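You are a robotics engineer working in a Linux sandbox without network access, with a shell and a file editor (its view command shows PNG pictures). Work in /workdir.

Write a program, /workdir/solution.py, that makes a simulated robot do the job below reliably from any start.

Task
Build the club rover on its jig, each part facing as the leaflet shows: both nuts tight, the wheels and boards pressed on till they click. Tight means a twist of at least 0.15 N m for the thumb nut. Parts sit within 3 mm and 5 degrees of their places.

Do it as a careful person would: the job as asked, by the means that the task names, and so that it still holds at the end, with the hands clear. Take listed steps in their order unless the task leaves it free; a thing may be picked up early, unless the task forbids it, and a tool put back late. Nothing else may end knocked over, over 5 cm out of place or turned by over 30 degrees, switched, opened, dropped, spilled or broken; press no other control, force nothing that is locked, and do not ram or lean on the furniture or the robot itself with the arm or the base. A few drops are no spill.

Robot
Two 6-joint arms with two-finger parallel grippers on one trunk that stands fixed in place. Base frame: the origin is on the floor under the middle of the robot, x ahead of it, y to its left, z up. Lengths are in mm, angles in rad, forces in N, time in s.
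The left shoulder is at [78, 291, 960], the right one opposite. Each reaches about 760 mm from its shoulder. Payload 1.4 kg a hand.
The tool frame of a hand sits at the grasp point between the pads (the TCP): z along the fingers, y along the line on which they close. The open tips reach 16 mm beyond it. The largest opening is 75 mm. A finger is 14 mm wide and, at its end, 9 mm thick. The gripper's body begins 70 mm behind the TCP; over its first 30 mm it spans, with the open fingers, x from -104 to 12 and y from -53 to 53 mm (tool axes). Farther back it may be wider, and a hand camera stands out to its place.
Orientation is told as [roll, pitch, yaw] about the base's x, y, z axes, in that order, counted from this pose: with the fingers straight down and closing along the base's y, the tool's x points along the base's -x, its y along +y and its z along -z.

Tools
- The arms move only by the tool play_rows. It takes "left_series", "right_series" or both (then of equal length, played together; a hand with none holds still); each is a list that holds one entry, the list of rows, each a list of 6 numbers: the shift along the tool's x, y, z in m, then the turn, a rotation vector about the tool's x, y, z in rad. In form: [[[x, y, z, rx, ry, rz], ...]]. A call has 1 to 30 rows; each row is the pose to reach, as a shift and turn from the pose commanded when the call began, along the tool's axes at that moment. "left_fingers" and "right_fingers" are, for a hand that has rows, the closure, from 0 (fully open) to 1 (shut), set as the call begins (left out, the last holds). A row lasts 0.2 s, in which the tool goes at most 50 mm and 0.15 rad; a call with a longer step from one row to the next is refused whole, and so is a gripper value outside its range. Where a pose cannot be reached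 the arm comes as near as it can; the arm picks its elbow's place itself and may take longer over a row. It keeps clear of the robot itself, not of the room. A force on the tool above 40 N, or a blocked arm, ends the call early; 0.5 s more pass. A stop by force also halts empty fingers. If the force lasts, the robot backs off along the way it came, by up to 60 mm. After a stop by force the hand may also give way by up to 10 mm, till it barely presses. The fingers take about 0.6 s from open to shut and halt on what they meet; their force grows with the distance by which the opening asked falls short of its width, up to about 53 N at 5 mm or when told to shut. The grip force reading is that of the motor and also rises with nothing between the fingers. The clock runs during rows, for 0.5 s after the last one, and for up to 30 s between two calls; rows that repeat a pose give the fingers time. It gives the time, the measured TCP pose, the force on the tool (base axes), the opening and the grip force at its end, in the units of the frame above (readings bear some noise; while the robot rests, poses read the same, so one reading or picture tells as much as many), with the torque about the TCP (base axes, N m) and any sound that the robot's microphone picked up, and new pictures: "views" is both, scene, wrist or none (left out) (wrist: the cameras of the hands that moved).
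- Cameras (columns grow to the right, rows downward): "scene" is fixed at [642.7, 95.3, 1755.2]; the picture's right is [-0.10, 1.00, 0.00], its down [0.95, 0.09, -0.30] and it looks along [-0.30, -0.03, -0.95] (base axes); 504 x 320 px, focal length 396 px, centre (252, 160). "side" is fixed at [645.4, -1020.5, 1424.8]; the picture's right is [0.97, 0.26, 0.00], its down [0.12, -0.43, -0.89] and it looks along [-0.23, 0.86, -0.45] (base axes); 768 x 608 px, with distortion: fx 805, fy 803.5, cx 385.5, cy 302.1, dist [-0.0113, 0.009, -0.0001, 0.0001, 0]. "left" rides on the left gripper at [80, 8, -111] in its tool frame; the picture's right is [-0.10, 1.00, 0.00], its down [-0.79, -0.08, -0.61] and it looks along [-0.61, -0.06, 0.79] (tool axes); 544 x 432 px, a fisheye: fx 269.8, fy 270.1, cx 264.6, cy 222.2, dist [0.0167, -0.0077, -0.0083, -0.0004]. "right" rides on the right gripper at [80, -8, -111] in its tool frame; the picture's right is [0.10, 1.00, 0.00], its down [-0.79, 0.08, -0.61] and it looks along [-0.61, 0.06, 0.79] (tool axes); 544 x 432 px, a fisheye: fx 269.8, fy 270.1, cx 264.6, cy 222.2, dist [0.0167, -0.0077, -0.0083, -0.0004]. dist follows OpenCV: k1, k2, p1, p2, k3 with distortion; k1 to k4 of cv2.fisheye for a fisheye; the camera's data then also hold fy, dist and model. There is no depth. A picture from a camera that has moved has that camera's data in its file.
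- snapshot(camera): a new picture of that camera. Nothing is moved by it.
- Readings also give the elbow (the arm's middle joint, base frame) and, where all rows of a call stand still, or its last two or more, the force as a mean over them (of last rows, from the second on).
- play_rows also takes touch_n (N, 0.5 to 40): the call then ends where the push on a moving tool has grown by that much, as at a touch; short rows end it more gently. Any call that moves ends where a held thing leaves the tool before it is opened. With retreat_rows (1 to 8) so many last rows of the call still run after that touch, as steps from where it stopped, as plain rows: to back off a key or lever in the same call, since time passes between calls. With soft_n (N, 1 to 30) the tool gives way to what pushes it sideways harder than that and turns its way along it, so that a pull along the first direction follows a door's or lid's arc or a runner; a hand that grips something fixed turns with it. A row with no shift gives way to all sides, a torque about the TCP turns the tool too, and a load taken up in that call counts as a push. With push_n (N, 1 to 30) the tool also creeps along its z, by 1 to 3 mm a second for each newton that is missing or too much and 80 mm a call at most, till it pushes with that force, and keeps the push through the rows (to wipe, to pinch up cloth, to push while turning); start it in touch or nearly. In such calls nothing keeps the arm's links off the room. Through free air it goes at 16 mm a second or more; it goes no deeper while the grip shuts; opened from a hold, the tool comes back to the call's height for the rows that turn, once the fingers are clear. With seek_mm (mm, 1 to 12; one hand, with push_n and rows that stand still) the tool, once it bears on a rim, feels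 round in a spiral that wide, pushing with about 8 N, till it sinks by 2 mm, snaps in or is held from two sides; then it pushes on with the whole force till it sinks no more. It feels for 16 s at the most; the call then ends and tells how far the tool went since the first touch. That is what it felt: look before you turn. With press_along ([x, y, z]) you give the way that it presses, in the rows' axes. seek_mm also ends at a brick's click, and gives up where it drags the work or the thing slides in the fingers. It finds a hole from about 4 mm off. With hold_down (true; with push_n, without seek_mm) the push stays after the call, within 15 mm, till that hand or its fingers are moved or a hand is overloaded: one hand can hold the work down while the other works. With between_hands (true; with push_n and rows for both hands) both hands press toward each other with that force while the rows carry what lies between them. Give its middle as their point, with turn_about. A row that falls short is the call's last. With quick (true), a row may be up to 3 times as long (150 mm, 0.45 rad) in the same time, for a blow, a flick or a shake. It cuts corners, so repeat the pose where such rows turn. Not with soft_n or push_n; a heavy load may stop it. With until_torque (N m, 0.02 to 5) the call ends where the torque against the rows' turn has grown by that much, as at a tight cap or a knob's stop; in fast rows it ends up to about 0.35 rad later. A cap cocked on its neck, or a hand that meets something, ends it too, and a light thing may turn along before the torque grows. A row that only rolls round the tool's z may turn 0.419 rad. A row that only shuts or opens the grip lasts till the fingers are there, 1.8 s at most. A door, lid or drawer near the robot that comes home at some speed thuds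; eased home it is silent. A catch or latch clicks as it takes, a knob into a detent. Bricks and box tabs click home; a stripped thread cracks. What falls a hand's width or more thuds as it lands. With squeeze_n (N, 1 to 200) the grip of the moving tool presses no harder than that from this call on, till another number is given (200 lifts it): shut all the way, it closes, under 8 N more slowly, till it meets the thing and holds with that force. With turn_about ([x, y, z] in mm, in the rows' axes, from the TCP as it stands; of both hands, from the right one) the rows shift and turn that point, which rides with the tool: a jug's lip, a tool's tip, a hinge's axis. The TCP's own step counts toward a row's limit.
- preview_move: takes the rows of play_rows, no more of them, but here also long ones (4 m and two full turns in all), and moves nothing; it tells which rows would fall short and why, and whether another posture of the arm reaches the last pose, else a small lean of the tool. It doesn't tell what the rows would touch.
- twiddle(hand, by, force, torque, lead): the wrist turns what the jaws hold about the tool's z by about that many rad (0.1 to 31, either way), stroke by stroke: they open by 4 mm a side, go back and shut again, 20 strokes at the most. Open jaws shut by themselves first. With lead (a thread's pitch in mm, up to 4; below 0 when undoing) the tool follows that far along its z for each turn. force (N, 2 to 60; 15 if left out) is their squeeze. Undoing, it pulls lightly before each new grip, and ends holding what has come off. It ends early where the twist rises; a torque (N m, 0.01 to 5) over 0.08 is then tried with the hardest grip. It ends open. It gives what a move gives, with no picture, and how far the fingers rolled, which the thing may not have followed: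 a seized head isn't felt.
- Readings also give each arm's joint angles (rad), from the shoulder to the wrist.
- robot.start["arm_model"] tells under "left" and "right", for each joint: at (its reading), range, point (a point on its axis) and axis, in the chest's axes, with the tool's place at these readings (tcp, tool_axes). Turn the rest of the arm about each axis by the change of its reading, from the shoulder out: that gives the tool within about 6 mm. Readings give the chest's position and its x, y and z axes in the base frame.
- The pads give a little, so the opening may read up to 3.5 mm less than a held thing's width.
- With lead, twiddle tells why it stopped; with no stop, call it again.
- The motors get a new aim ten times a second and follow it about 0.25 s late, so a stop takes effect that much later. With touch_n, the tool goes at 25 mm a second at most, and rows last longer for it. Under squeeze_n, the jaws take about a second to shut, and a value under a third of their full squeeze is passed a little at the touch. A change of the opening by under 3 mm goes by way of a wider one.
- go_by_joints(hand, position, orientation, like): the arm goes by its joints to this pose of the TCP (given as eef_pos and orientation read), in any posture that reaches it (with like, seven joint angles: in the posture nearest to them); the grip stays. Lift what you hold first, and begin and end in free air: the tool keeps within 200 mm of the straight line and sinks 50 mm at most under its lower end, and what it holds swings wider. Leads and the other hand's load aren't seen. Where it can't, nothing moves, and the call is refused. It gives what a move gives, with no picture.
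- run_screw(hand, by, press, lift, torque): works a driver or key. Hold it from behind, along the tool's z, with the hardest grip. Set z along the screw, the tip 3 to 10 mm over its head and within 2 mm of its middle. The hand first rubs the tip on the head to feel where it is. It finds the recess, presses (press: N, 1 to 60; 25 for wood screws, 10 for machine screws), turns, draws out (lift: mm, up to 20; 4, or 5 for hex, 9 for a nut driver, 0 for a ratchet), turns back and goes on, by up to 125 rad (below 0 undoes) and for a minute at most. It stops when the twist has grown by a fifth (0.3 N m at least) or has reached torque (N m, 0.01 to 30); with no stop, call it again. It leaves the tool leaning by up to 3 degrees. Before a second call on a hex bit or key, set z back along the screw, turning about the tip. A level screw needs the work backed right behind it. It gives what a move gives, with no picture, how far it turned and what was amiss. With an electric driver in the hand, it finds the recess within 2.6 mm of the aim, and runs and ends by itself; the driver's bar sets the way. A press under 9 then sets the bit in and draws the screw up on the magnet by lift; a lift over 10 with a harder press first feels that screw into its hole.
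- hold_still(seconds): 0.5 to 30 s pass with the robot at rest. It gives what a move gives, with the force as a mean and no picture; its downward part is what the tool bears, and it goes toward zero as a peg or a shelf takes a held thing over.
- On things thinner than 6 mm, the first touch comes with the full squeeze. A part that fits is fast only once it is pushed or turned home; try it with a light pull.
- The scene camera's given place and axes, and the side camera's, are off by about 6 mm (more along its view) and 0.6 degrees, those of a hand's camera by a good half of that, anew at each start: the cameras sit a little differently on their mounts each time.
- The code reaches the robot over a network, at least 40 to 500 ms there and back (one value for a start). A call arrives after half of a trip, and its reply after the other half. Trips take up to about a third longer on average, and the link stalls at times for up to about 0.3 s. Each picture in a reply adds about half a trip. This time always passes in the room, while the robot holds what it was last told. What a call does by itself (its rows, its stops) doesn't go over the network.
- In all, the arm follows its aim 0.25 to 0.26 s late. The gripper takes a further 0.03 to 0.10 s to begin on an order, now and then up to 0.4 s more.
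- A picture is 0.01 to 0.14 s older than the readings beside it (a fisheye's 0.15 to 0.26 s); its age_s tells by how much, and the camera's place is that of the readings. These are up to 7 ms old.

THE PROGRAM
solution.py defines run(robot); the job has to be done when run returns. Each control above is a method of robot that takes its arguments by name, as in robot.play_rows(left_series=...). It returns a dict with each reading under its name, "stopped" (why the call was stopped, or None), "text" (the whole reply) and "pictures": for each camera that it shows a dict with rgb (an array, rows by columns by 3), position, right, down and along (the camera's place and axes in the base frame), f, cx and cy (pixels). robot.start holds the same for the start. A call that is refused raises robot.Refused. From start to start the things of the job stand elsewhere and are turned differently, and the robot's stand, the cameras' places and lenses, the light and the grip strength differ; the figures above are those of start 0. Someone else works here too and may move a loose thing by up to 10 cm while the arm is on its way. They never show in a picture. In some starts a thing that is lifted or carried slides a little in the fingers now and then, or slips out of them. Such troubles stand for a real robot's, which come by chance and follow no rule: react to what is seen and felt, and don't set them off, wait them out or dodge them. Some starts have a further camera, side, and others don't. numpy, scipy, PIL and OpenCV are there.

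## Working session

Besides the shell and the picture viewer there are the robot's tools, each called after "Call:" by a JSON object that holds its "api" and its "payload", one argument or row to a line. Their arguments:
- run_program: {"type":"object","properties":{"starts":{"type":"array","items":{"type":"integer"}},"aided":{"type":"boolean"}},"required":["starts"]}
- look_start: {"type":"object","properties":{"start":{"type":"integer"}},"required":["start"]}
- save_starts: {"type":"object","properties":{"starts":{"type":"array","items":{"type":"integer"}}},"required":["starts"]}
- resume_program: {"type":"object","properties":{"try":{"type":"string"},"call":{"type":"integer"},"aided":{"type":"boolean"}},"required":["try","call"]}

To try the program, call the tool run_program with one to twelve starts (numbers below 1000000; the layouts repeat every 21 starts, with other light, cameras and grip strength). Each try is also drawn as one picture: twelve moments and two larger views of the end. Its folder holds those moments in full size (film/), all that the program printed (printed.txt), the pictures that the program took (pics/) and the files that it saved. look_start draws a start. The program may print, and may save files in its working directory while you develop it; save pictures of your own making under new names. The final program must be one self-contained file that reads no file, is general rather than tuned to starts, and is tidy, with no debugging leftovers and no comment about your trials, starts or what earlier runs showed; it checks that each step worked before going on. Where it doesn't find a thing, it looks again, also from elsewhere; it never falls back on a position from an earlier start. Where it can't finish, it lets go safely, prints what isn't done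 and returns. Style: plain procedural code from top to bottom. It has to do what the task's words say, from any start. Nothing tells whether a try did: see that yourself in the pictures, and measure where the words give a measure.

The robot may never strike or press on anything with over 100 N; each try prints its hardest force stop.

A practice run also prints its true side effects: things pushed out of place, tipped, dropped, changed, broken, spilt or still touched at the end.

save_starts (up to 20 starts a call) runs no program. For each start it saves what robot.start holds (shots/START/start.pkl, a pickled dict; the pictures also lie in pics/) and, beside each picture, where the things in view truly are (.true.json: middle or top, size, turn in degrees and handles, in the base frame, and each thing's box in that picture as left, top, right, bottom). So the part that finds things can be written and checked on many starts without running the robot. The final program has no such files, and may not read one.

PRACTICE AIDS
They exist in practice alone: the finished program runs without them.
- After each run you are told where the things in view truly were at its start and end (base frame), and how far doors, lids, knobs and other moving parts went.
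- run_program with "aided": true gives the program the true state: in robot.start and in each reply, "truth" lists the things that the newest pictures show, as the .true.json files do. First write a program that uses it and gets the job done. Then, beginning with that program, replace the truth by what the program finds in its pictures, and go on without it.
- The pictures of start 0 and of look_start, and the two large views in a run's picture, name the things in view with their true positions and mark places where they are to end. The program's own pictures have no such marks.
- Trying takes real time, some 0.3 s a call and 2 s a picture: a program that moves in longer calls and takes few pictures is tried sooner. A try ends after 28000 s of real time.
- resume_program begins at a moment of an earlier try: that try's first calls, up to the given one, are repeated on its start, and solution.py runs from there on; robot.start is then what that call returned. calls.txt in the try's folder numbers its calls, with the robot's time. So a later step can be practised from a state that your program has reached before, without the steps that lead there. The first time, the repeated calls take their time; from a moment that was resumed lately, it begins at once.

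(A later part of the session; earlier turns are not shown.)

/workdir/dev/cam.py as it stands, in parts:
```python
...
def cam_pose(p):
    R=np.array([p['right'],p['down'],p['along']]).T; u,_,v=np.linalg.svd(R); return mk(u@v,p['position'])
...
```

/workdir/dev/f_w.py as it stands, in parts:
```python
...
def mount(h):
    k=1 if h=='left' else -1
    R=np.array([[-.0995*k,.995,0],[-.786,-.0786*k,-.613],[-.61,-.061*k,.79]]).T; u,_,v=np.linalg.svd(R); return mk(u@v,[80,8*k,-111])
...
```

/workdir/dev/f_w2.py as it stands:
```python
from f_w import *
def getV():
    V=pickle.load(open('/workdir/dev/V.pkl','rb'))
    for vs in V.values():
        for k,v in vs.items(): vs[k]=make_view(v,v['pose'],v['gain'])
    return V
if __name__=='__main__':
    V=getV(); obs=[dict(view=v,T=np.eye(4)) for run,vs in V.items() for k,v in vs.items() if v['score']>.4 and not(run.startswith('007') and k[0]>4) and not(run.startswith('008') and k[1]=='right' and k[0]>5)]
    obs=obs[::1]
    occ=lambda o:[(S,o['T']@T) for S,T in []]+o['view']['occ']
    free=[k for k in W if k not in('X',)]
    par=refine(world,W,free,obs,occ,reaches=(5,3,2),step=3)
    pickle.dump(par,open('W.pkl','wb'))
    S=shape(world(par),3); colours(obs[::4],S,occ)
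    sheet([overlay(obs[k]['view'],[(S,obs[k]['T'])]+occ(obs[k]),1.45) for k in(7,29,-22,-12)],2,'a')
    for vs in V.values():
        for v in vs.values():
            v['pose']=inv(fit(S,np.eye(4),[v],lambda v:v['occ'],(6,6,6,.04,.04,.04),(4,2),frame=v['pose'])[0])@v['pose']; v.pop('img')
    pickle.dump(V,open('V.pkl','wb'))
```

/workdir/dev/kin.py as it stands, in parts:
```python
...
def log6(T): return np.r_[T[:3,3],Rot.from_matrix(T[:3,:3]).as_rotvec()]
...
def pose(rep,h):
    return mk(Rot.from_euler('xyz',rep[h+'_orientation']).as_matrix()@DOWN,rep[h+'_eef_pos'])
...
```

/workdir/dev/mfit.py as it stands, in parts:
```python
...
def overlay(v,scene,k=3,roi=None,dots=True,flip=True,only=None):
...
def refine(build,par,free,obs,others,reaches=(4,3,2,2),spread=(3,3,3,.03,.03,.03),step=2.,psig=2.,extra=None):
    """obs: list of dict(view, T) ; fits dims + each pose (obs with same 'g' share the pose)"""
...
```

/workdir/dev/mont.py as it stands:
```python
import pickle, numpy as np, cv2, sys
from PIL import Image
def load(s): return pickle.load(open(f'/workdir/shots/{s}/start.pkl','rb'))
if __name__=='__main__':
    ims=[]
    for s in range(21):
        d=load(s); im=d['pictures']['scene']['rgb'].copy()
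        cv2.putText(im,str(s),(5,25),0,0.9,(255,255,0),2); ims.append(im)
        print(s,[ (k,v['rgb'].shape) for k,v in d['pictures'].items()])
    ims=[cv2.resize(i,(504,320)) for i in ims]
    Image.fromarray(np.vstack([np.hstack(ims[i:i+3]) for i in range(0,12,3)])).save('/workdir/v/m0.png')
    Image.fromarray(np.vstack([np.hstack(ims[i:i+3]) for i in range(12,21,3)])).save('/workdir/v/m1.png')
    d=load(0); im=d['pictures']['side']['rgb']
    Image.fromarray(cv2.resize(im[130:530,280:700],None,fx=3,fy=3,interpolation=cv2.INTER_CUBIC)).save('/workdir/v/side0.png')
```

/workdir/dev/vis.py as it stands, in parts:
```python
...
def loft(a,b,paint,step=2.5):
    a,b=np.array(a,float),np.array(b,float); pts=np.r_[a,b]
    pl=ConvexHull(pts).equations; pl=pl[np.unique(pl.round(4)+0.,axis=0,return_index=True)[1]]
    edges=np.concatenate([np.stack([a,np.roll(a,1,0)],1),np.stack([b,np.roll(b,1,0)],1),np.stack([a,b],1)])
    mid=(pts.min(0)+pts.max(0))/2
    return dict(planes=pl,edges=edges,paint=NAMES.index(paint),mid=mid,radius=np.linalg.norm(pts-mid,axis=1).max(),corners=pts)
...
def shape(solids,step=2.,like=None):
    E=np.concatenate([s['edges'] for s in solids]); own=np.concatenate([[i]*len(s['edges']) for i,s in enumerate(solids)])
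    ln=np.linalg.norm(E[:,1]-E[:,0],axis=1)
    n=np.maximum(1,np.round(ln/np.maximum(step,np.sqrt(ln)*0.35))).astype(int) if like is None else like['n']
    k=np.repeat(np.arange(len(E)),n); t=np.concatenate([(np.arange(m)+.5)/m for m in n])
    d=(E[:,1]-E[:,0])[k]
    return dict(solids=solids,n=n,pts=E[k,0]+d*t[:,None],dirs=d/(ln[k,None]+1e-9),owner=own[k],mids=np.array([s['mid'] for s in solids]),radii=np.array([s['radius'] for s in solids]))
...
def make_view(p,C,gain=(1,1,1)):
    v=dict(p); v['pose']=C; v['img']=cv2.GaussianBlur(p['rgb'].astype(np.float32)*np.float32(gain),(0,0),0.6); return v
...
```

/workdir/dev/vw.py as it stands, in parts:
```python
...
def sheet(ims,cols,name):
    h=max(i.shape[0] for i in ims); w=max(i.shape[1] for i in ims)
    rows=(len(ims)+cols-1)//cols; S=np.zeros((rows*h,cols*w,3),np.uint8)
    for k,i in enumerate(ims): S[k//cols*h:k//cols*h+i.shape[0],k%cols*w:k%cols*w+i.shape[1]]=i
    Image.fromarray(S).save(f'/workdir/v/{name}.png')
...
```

View /workdir/v/a.png

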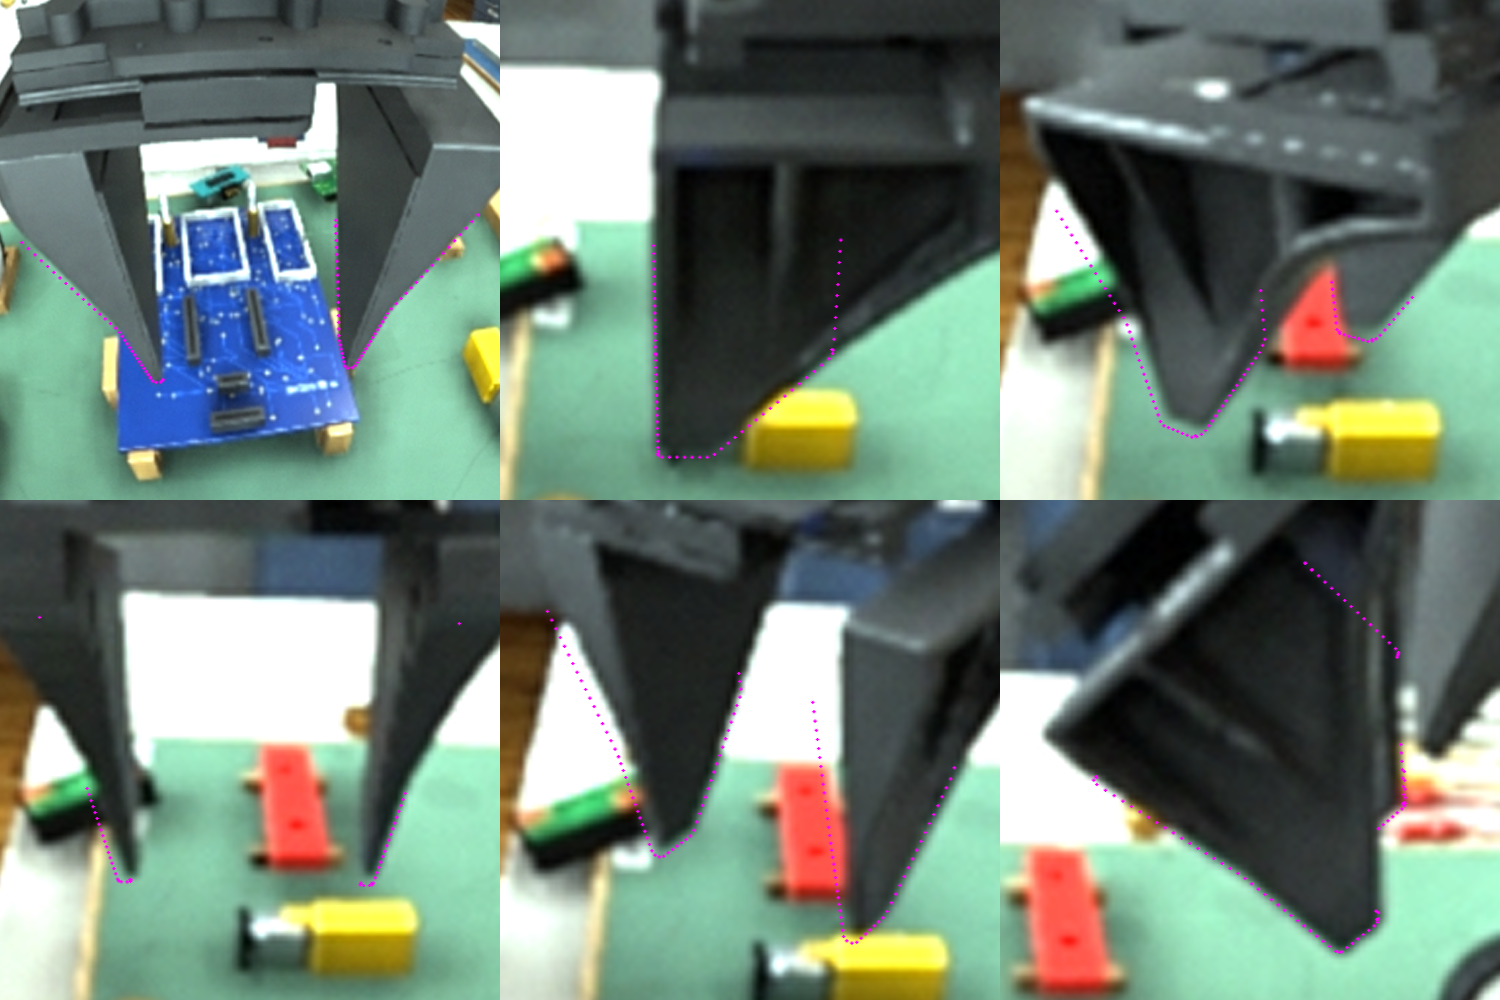

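```bash
cd /workdir; cat > dev/f_g2.py <<'E'
from f_w2 import *
from mont import load as ld
np.set_printoptions(precision=2,suppress=True,linewidth=170)
VV=getV()
def grip(p,gap):
    p=NS(**p); s=[]
    for k in(-1,1):
        ring=lambda z,x0,x1,t,t0:[(x,k*(gap/2+p.g+y),z) for x,y in((x0,0),(x1,0),(x1,t),(x0,t0))]
        a,b,c,d=ring(p.za,p.xa0,p.xa1,p.ta,p.ta),ring(0,p.xm0,p.xa1,p.tm,p.tm*.8),ring(-18,p.xb0,p.xa1,p.tb,4),ring(-44,p.xc0,p.xa1,p.tc,4)
        s+=[loft(a,b,'grey'),loft(b,c,'grey'),loft(c,d,'grey')]
    return s
G=dict(g=0.3,za=16.5,xa0=-5,xa1=5.6,ta=2.3,xm0=-17,tm=5.5,xb0=-34,tb=11,xc0=-70,tc=23.5)
body=shape([box((-104,12),130,(-111,-46),'grey')])
obs=[]; Ms={'left':[],'right':[]}
for s in range(40):
    d=ld(s)
    for h in BASE:
        p=d['pictures'][h]; M=inv(pose(d,h))@cam_pose(p); Ms[h].append(log6(inv(mount(h))@M))
        obs.append(dict(view=make_view(p,M),T=np.eye(4),gap=d[h+'_finger_gap']))
for h in BASE: print(h,np.mean(Ms[h],0)*[1,1,1,1000,1000,1000],np.std(Ms[h],0)*[1,1,1,1000,1000,1000])
occ=lambda o:[(body,o['T'])]
par=refine(lambda p:grip(p,75),G,[k for k in G if k not in('g','xa0')],obs,occ,reaches=(12,8,5,3,2),spread=(2.2,2.2,2.2,.004,.004,.004),psig=3,step=1.5)
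E_=np.array([log6(inv(o['view']['pose'])@inv(o['T'])@o['view']['pose']) for o in obs])*[1,1,1,1000,1000,1000]; 
E2=np.array([log6(o['T']) for o in obs])*[1,1,1,1000,1000,1000]
print(np.median(E2,0),E2.std(0),E_.std(0))
S=shape(grip(par,75),1.5)
sheet([overlay(obs[k]['view'],[(S,obs[k]['T'])]+occ(obs[k]),2,(150,150,400,330),only=[0]) for k in range(0,27,3)],3,'a')
E
cd dev; python3 f_g2.py
```

```text
left [-0.07  0.06 -0.65  1.23  0.97 -1.48] [0.45 0.35 0.37 0.94 1.04 1.06]
right [ 0.1  -0.75 -0.04  1.3  -1.17  1.51] [1.12 0.79 0.65 0.99 0.97 1.12]
rms 0.24 inl 0.64 za=11.24, xa1=5.81, ta=2.82, xm0=-15.69, tm=4.65, xb0=-28.35, tb=8.21, xc0=-70.00(±3.0), tc=19.17
[-0.27 -0.05  5.4   1.2  -6.51 -0.66] [2.9  2.45 3.85 6.76 5.28 5.37] [2.53 2.09 4.23 5.12 7.32 5.08]Traceback (most recent call last):
  File "/workdir/dev/f_g2.py", line 27, in <module>
    sheet([overlay(obs[k]['view'],[(S,obs[k]['T'])]+occ(obs[k]),2,(150,150,400,330),only=[0]) for k in range(0,27,3)],3,'a')
           ~~~~~~~^^^^^^^^^^^^^^^^^^^^^^^^^^^^^^^^^^^^^^^^^^^^^^^^^^^^^^^^^^^^^^^^^^^^^^^^^^^
  File "/workdir/dev/mfit.py", line 11, in overlay
    M=np.array([[k,0,-x0*k],[0,k,-y0*k]]); O=cv2.warpAffine(im,M,(int(round((x1-x0)*k)),int(round((y1-y0)*k))),flags=cv2.INTER_CUBIC)
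                                             ~~~~~~~~~~~~~~^^^^^^^^^^^^^^^^^^^^^^^^^^^^^^^^^^^^^^^^^^^^^^^^^^^^^^^^^^^^^^^^^^^^^^^^^^
cv2.error: OpenCV(4.12.0) /io/opencv/modules/imgproc/src/imgwarp.cpp:2729: error: (-215:Assertion failed) (M0.type() == CV_32F || M0.type() == CV_64F) && M0.rows == 2 && M0.cols == 3 in function 'warpAffine'
```

View /workdir/v/a.png

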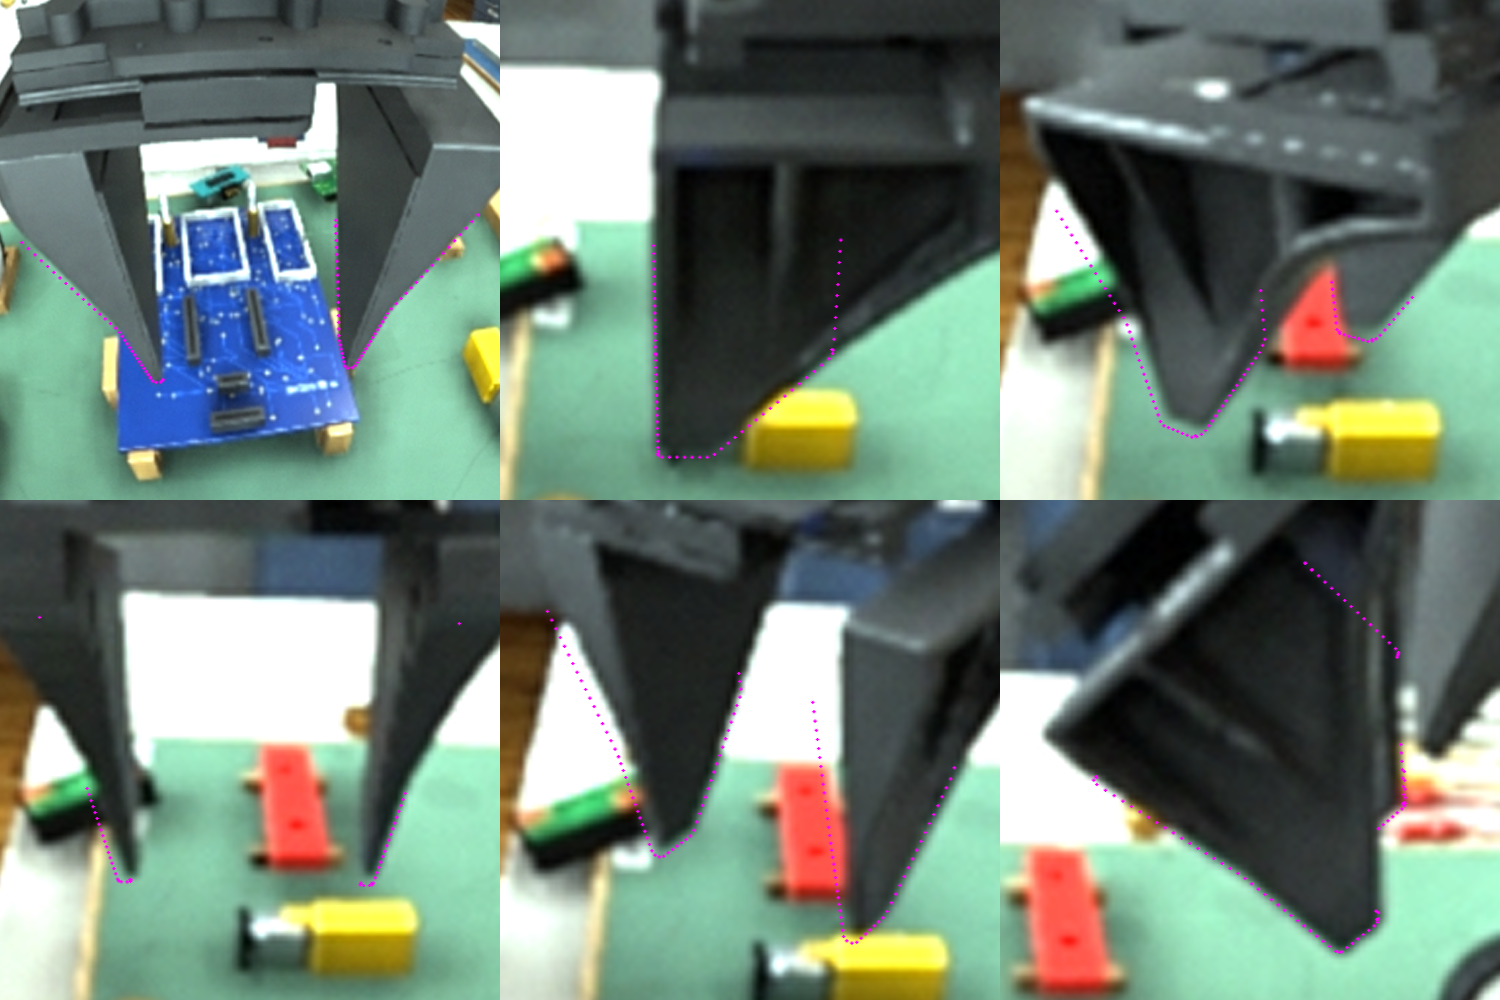

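```bash
cd /workdir; ls; ls dev runs; wc -l dev/*.py
```

```text
dev
pics
runs
shots
solution.py
start0
v
dev:
V.pkl
W.pkl
__pycache__
ba.pkl
ba.py
ba2.pkl
ba2.py
cam.py
ch.pkl
f_ch.py
f_g.py
f_g2.py
f_k.py
f_w.py
f_w2.py
kin.py
mfit.py
mont.py
o1.py
o2.py
tab.py
tri.py
vis.py
vw.py
xp.py

runs:
003_start11
004_start11
005_start19
006_start2
006_start8
007_start11
008_start13
   53 dev/ba.py
   20 dev/ba2.py
   37 dev/cam.py
   25 dev/f_ch.py
   30 dev/f_g.py
   27 dev/f_g2.py
   32 dev/f_k.py
   56 dev/f_w.py
   19 dev/f_w2.py
   58 dev/kin.py
   45 dev/mfit.py
   14 dev/mont.py
   21 dev/o1.py
   14 dev/o2.py
   29 dev/tab.py
   10 dev/tri.py
   95 dev/vis.py
   16 dev/vw.py
   48 dev/xp.py
  649 total
```

```bash
cd /workdir/dev; cat kin.py xp.py cam.py
```

```text
import numpy as np
from scipy.spatial.transform import Rotation as Rot
DOWN=np.diag([-1.,1,-1])
BASE={'left':np.array([60.,300,960]),'right':np.array([60.,-300,960])}
SH,UP,FX,FZ,WR,TZ,TX=20.,264.,245.,60.,74.,166.3,44.
FORE=np.hypot(FX,FZ); BEND=np.arctan2(FZ,FX)
LO=np.array([-2.5,-1.535,0.035,-1.535,-1.535,-2.059]); HI=np.array([2.5,2.059,3.054,1.535,1.535,2.059])
def rot(ax,a):
    a=np.asarray(a,float); T=np.zeros(a.shape+(4,4)); i,j=(ax+1)%3,(ax+2)%3
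    T[...,ax,ax]=T[...,3,3]=1; T[...,i,i]=T[...,j,j]=np.cos(a); T[...,j,i]=np.sin(a); T[...,i,j]=-np.sin(a)
    return T
def tr(x,y=None,z=None):
    T=np.eye(4); T[:3,3]=x if y is None else (x,y,z); return T
def inv(T):
    O=np.zeros_like(T); R=np.swapaxes(T[...,:3,:3],-1,-2); O[...,:3,:3]=R; O[...,:3,3]=-(R@T[...,:3,3:])[...,0]; O[...,3,3]=1; return O
def mk(R,p):
    T=np.eye(4); T[:3,:3]=R; T[:3,3]=p; return T
def exp6(v): return mk(Rot.from_rotvec(v[3:]).as_matrix(),v[:3])
def log6(T): return np.r_[T[:3,3],Rot.from_matrix(T[:3,:3]).as_rotvec()]
def fk(h,q,links=False):
    q=np.asarray(q,float)
    A=tr(BASE[h])@rot(2,q[...,0])@tr(SH,0,0)@rot(1,q[...,1])
    B=A@tr(0,0,UP)@rot(1,q[...,2]-np.pi/2)
    C=B@tr(FX,0,FZ)@rot(1,q[...,3]+np.pi/2)
    D=C@tr(0,0,WR)@rot(0,q[...,4])
    E=D@rot(2,q[...,5])@tr(TX,0,TZ)
    return (A,B,C,D,E) if links else E
def ik(h,T):
    x,z,p=T[...,:3,0],T[...,:3,2],T[...,:3,3]
    w=p-TZ*z-TX*x-BASE[h]
    a=np.arctan2(w[...,1],w[...,0]); ca,sa=np.cos(a),np.sin(a)
    zr,zn=z[...,0]*ca+z[...,1]*sa,-z[...,0]*sa+z[...,1]*ca
    pitch=np.arctan2(-z[...,2],zr); e=-np.arcsin(np.clip(zn,-1,1))
    r=np.hypot(w[...,0],w[...,1])-SH-WR*np.cos(pitch); v=w[...,2]+WR*np.sin(pitch)
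    d=np.hypot(r,v); cs=(d*d-UP*UP-FORE*FORE)/(2*UP*FORE)
    g=np.arccos(np.clip(cs,-1,1))
    b=np.arctan2(r,v)-np.arctan2(FORE*np.sin(g),UP+FORE*np.cos(g)); c=g+BEND
    dd=pitch-(b+c-np.pi/2)
    u=np.stack([-np.sin(pitch)*ca,-np.sin(pitch)*sa,-np.cos(pitch)],-1)
    f=np.arctan2((np.cross(u,x)*z).sum(-1),(u*x).sum(-1))
    q=np.stack([a,b,c,dd,e,f],-1)
    margin=np.minimum(np.minimum(q-LO,HI-q).min(-1),(UP+FORE-d)/100)
    return q,margin
def joints(rep,h):
    j=rep[h+'_joint angles']; s=1 if h=='right' else -1
    return np.array([s*j[0],j[1],j[3],j[4],s*(j[5]-np.pi/2),s*j[6]])
def pose(rep,h):
    return mk(Rot.from_euler('xyz',rep[h+'_orientation']).as_matrix()@DOWN,rep[h+'_eef_pos'])
def tool(p,yaw,pitch=0,roll=0):
    return mk(Rot.from_euler('xyz',np.radians([roll,-pitch,yaw])).as_matrix()@DOWN,p)
if __name__=='__main__':
    import pickle
    L=pickle.load(open('/workdir/runs/004_start11/log.pkl','rb'))
    np.set_printoptions(precision=3,suppress=True,linewidth=150)
    for r in L[:18:3]+[pickle.load(open('/workdir/shots/0/start.pkl','rb'))]:
      for h in('left','right'):
        q=joints(r,h); T=pose(r,h)
        print(h,log6(inv(T)@fk(h,q)),ik(h,T)[0]-q,ik(h,T)[1])
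import numpy as np, pickle
from kin import *
np.set_printoptions(precision=2,suppress=True,linewidth=170)
class X:
    def __init__(s,robot):
        s.r=robot; s.rep=robot.start; s.log=[dict(robot.start,tag='start')]
        s.cmd={h:pose(robot.start,h) for h in BASE}
    def note(s,rep,h,tag,show=True):
        s.rep=rep; rep=dict(rep,tag=tag,hand=h,cmd=s.cmd[h].copy()); s.log.append(rep)
        extra=[l for l in rep['text'].split('\n') if not l.startswith(('left_','right_','chest','time','left joints','right joints'))]
        if show:
            T=pose(rep,h)
            print(len(s.log)-1,tag,h,'t',rep['time_s'],'p',T[:3,3],'err',T[:3,3]-s.cmd[h][:3,3],'dq',1000*(ik(h,T)[0]-ik(h,s.cmd[h])[0]),'F',rep[h+'_wrist_force'],'gap',rep[h+'_finger_gap'],rep['stopped'],extra)
        return rep
    def path(s,h,Ts,tag='',hold=1,grip=None,show=True,**kw):
        Ts=list(Ts)+[Ts[-1]]*hold
        while Ts:
            part,Ts=Ts[:30],Ts[30:]
            rows=[(log6(inv(s.cmd[h])@T)*[.001,.001,.001,1,1,1]).tolist() for T in part]
            k=dict(kw)
            if Ts: k.pop('views',None)
            if grip is not None: k[h+'_fingers']=grip
            rep=s.r.play_rows(**{h+'_series':[rows]},**k)
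            s.cmd[h]=part[-1].copy()
        return s.note(rep,h,tag,show)
    def line(s,h,T,tag='',step=30,**kw):
        A=s.cmd[h]; d=log6(inv(A)@T); n=int(max(np.linalg.norm(d[:3])/step,np.linalg.norm(d[3:])/(step/300)))+1
        Ts=[A@exp6(d*(i+1)/n) for i in range(n)]
        m=ik(h,np.array(Ts))[1].min()
        if m<0.02: print('UNREACH line',tag,m); return None
        return s.path(h,Ts,tag,**kw)
    def swing(s,h,T,tag='',**kw):
        q0=ik(h,s.cmd[h])[0]; q1,m=ik(h,T)
        if m<0.02: print('UNREACH',tag,q1,m); return None
        for n in range(1,200):
            Ts=fk(h,q0+(q1-q0)*np.arange(n+1)[:,None]/n)
            d=np.array([log6(inv(a)@b) for a,b in zip(Ts,Ts[1:])])
            if np.linalg.norm(d[:,:3],axis=1).max()<35 and np.linalg.norm(d[:,3:],axis=1).max()<0.12: break
        return s.path(h,Ts[1:],tag,**kw)
    def snap(s,h,cam,tag=''):
        return s.note(s.r.snapshot(camera=cam),h,tag,False)
    def save(s): pickle.dump(s.log,open('log.pkl','wb'))
def reach(h,p,yaw,pitch=0,margin=0.08):
    for t in range(pitch,70,2):
        T=tool(p,yaw,t)
        if ik(h,T)[1]>margin: return T
    return None
def radial(h,p): return np.degrees(np.arctan2(p[1]-BASE[h][1],p[0]-BASE[h][0]))
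import numpy as np, cv2
from kin import *
def cam_pose(p):
    R=np.array([p['right'],p['down'],p['along']]).T; u,_,v=np.linalg.svd(R); return mk(u@v,p['position'])
def project(p,P):
    x,y,z=P[...,0],P[...,1],P[...,2]; k=p.get('dist')
    if p.get('model')=='fisheye':
        r=np.hypot(x,y)+1e-9; t=np.arctan2(r,z); t2=np.minimum(t*t,1.9)
        s=t*(1+t2*(k[0]+t2*(k[1]+t2*(k[2]+t2*k[3]))))/r; u,v=x*s,y*s
    else:
        z=np.maximum(z,1); u,v=x/z,y/z
        if k is not None:
            r2=np.minimum(u*u+v*v,1); s=1+r2*(k[0]+r2*(k[1]+r2*k[4]))
            u,v=u*s+2*k[2]*u*v+k[3]*(r2+2*u*u),v*s+k[2]*(r2+2*v*v)+2*k[3]*u*v
    return np.stack([p['f']*u+p['cx']-OFF,p.get('fy',p['f'])*v+p['cy']-OFF],-1)
OFF=0.5
def rays(p,uv):
    u,v=(uv[...,0]-p['cx']+OFF)/p['f'],(uv[...,1]-p['cy']+OFF)/p.get('fy',p['f']); k=p.get('dist')
    r=np.hypot(u,v)+1e-9
    if p.get('model')=='fisheye':
        t=r.copy()
        for _ in range(6):
            t2=np.minimum(t*t,1.9); t=r/(1+t2*(k[0]+t2*(k[1]+t2*(k[2]+t2*k[3]))))
    else:
        t=np.arctan(r if k is None else r/(1+r*r*(k[0]+r*r*k[1])))
    return np.stack([u/r*np.sin(t),v/r*np.sin(t),np.cos(t)],-1)
def app(T,P): return P@T[:3,:3].T+T[:3,3]
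def ortho(p,C,x0,x1,y0,y1,z,res):
    X,Y=np.meshgrid(np.arange(x0,x1,res),np.arange(y1,y0,-res))
    uv=project(p,app(inv(C),np.stack([X,Y,0*X+z],-1))).astype(np.float32)
    return cv2.remap(p['rgb'],uv[...,0],uv[...,1],cv2.INTER_CUBIC)
def onplane(p,C,uv,z):
    d=rays(p,uv)@C[:3,:3].T; return C[:3,3]+d*((z-C[2,3])/d[...,2])[...,None]
def board(s):
    from tab import things,frame
    o,a,R=frame(things(s%21)); a=np.round(a/(np.pi/4))*np.pi/4
    return tr(np.round(o))@rot(2,a)
```

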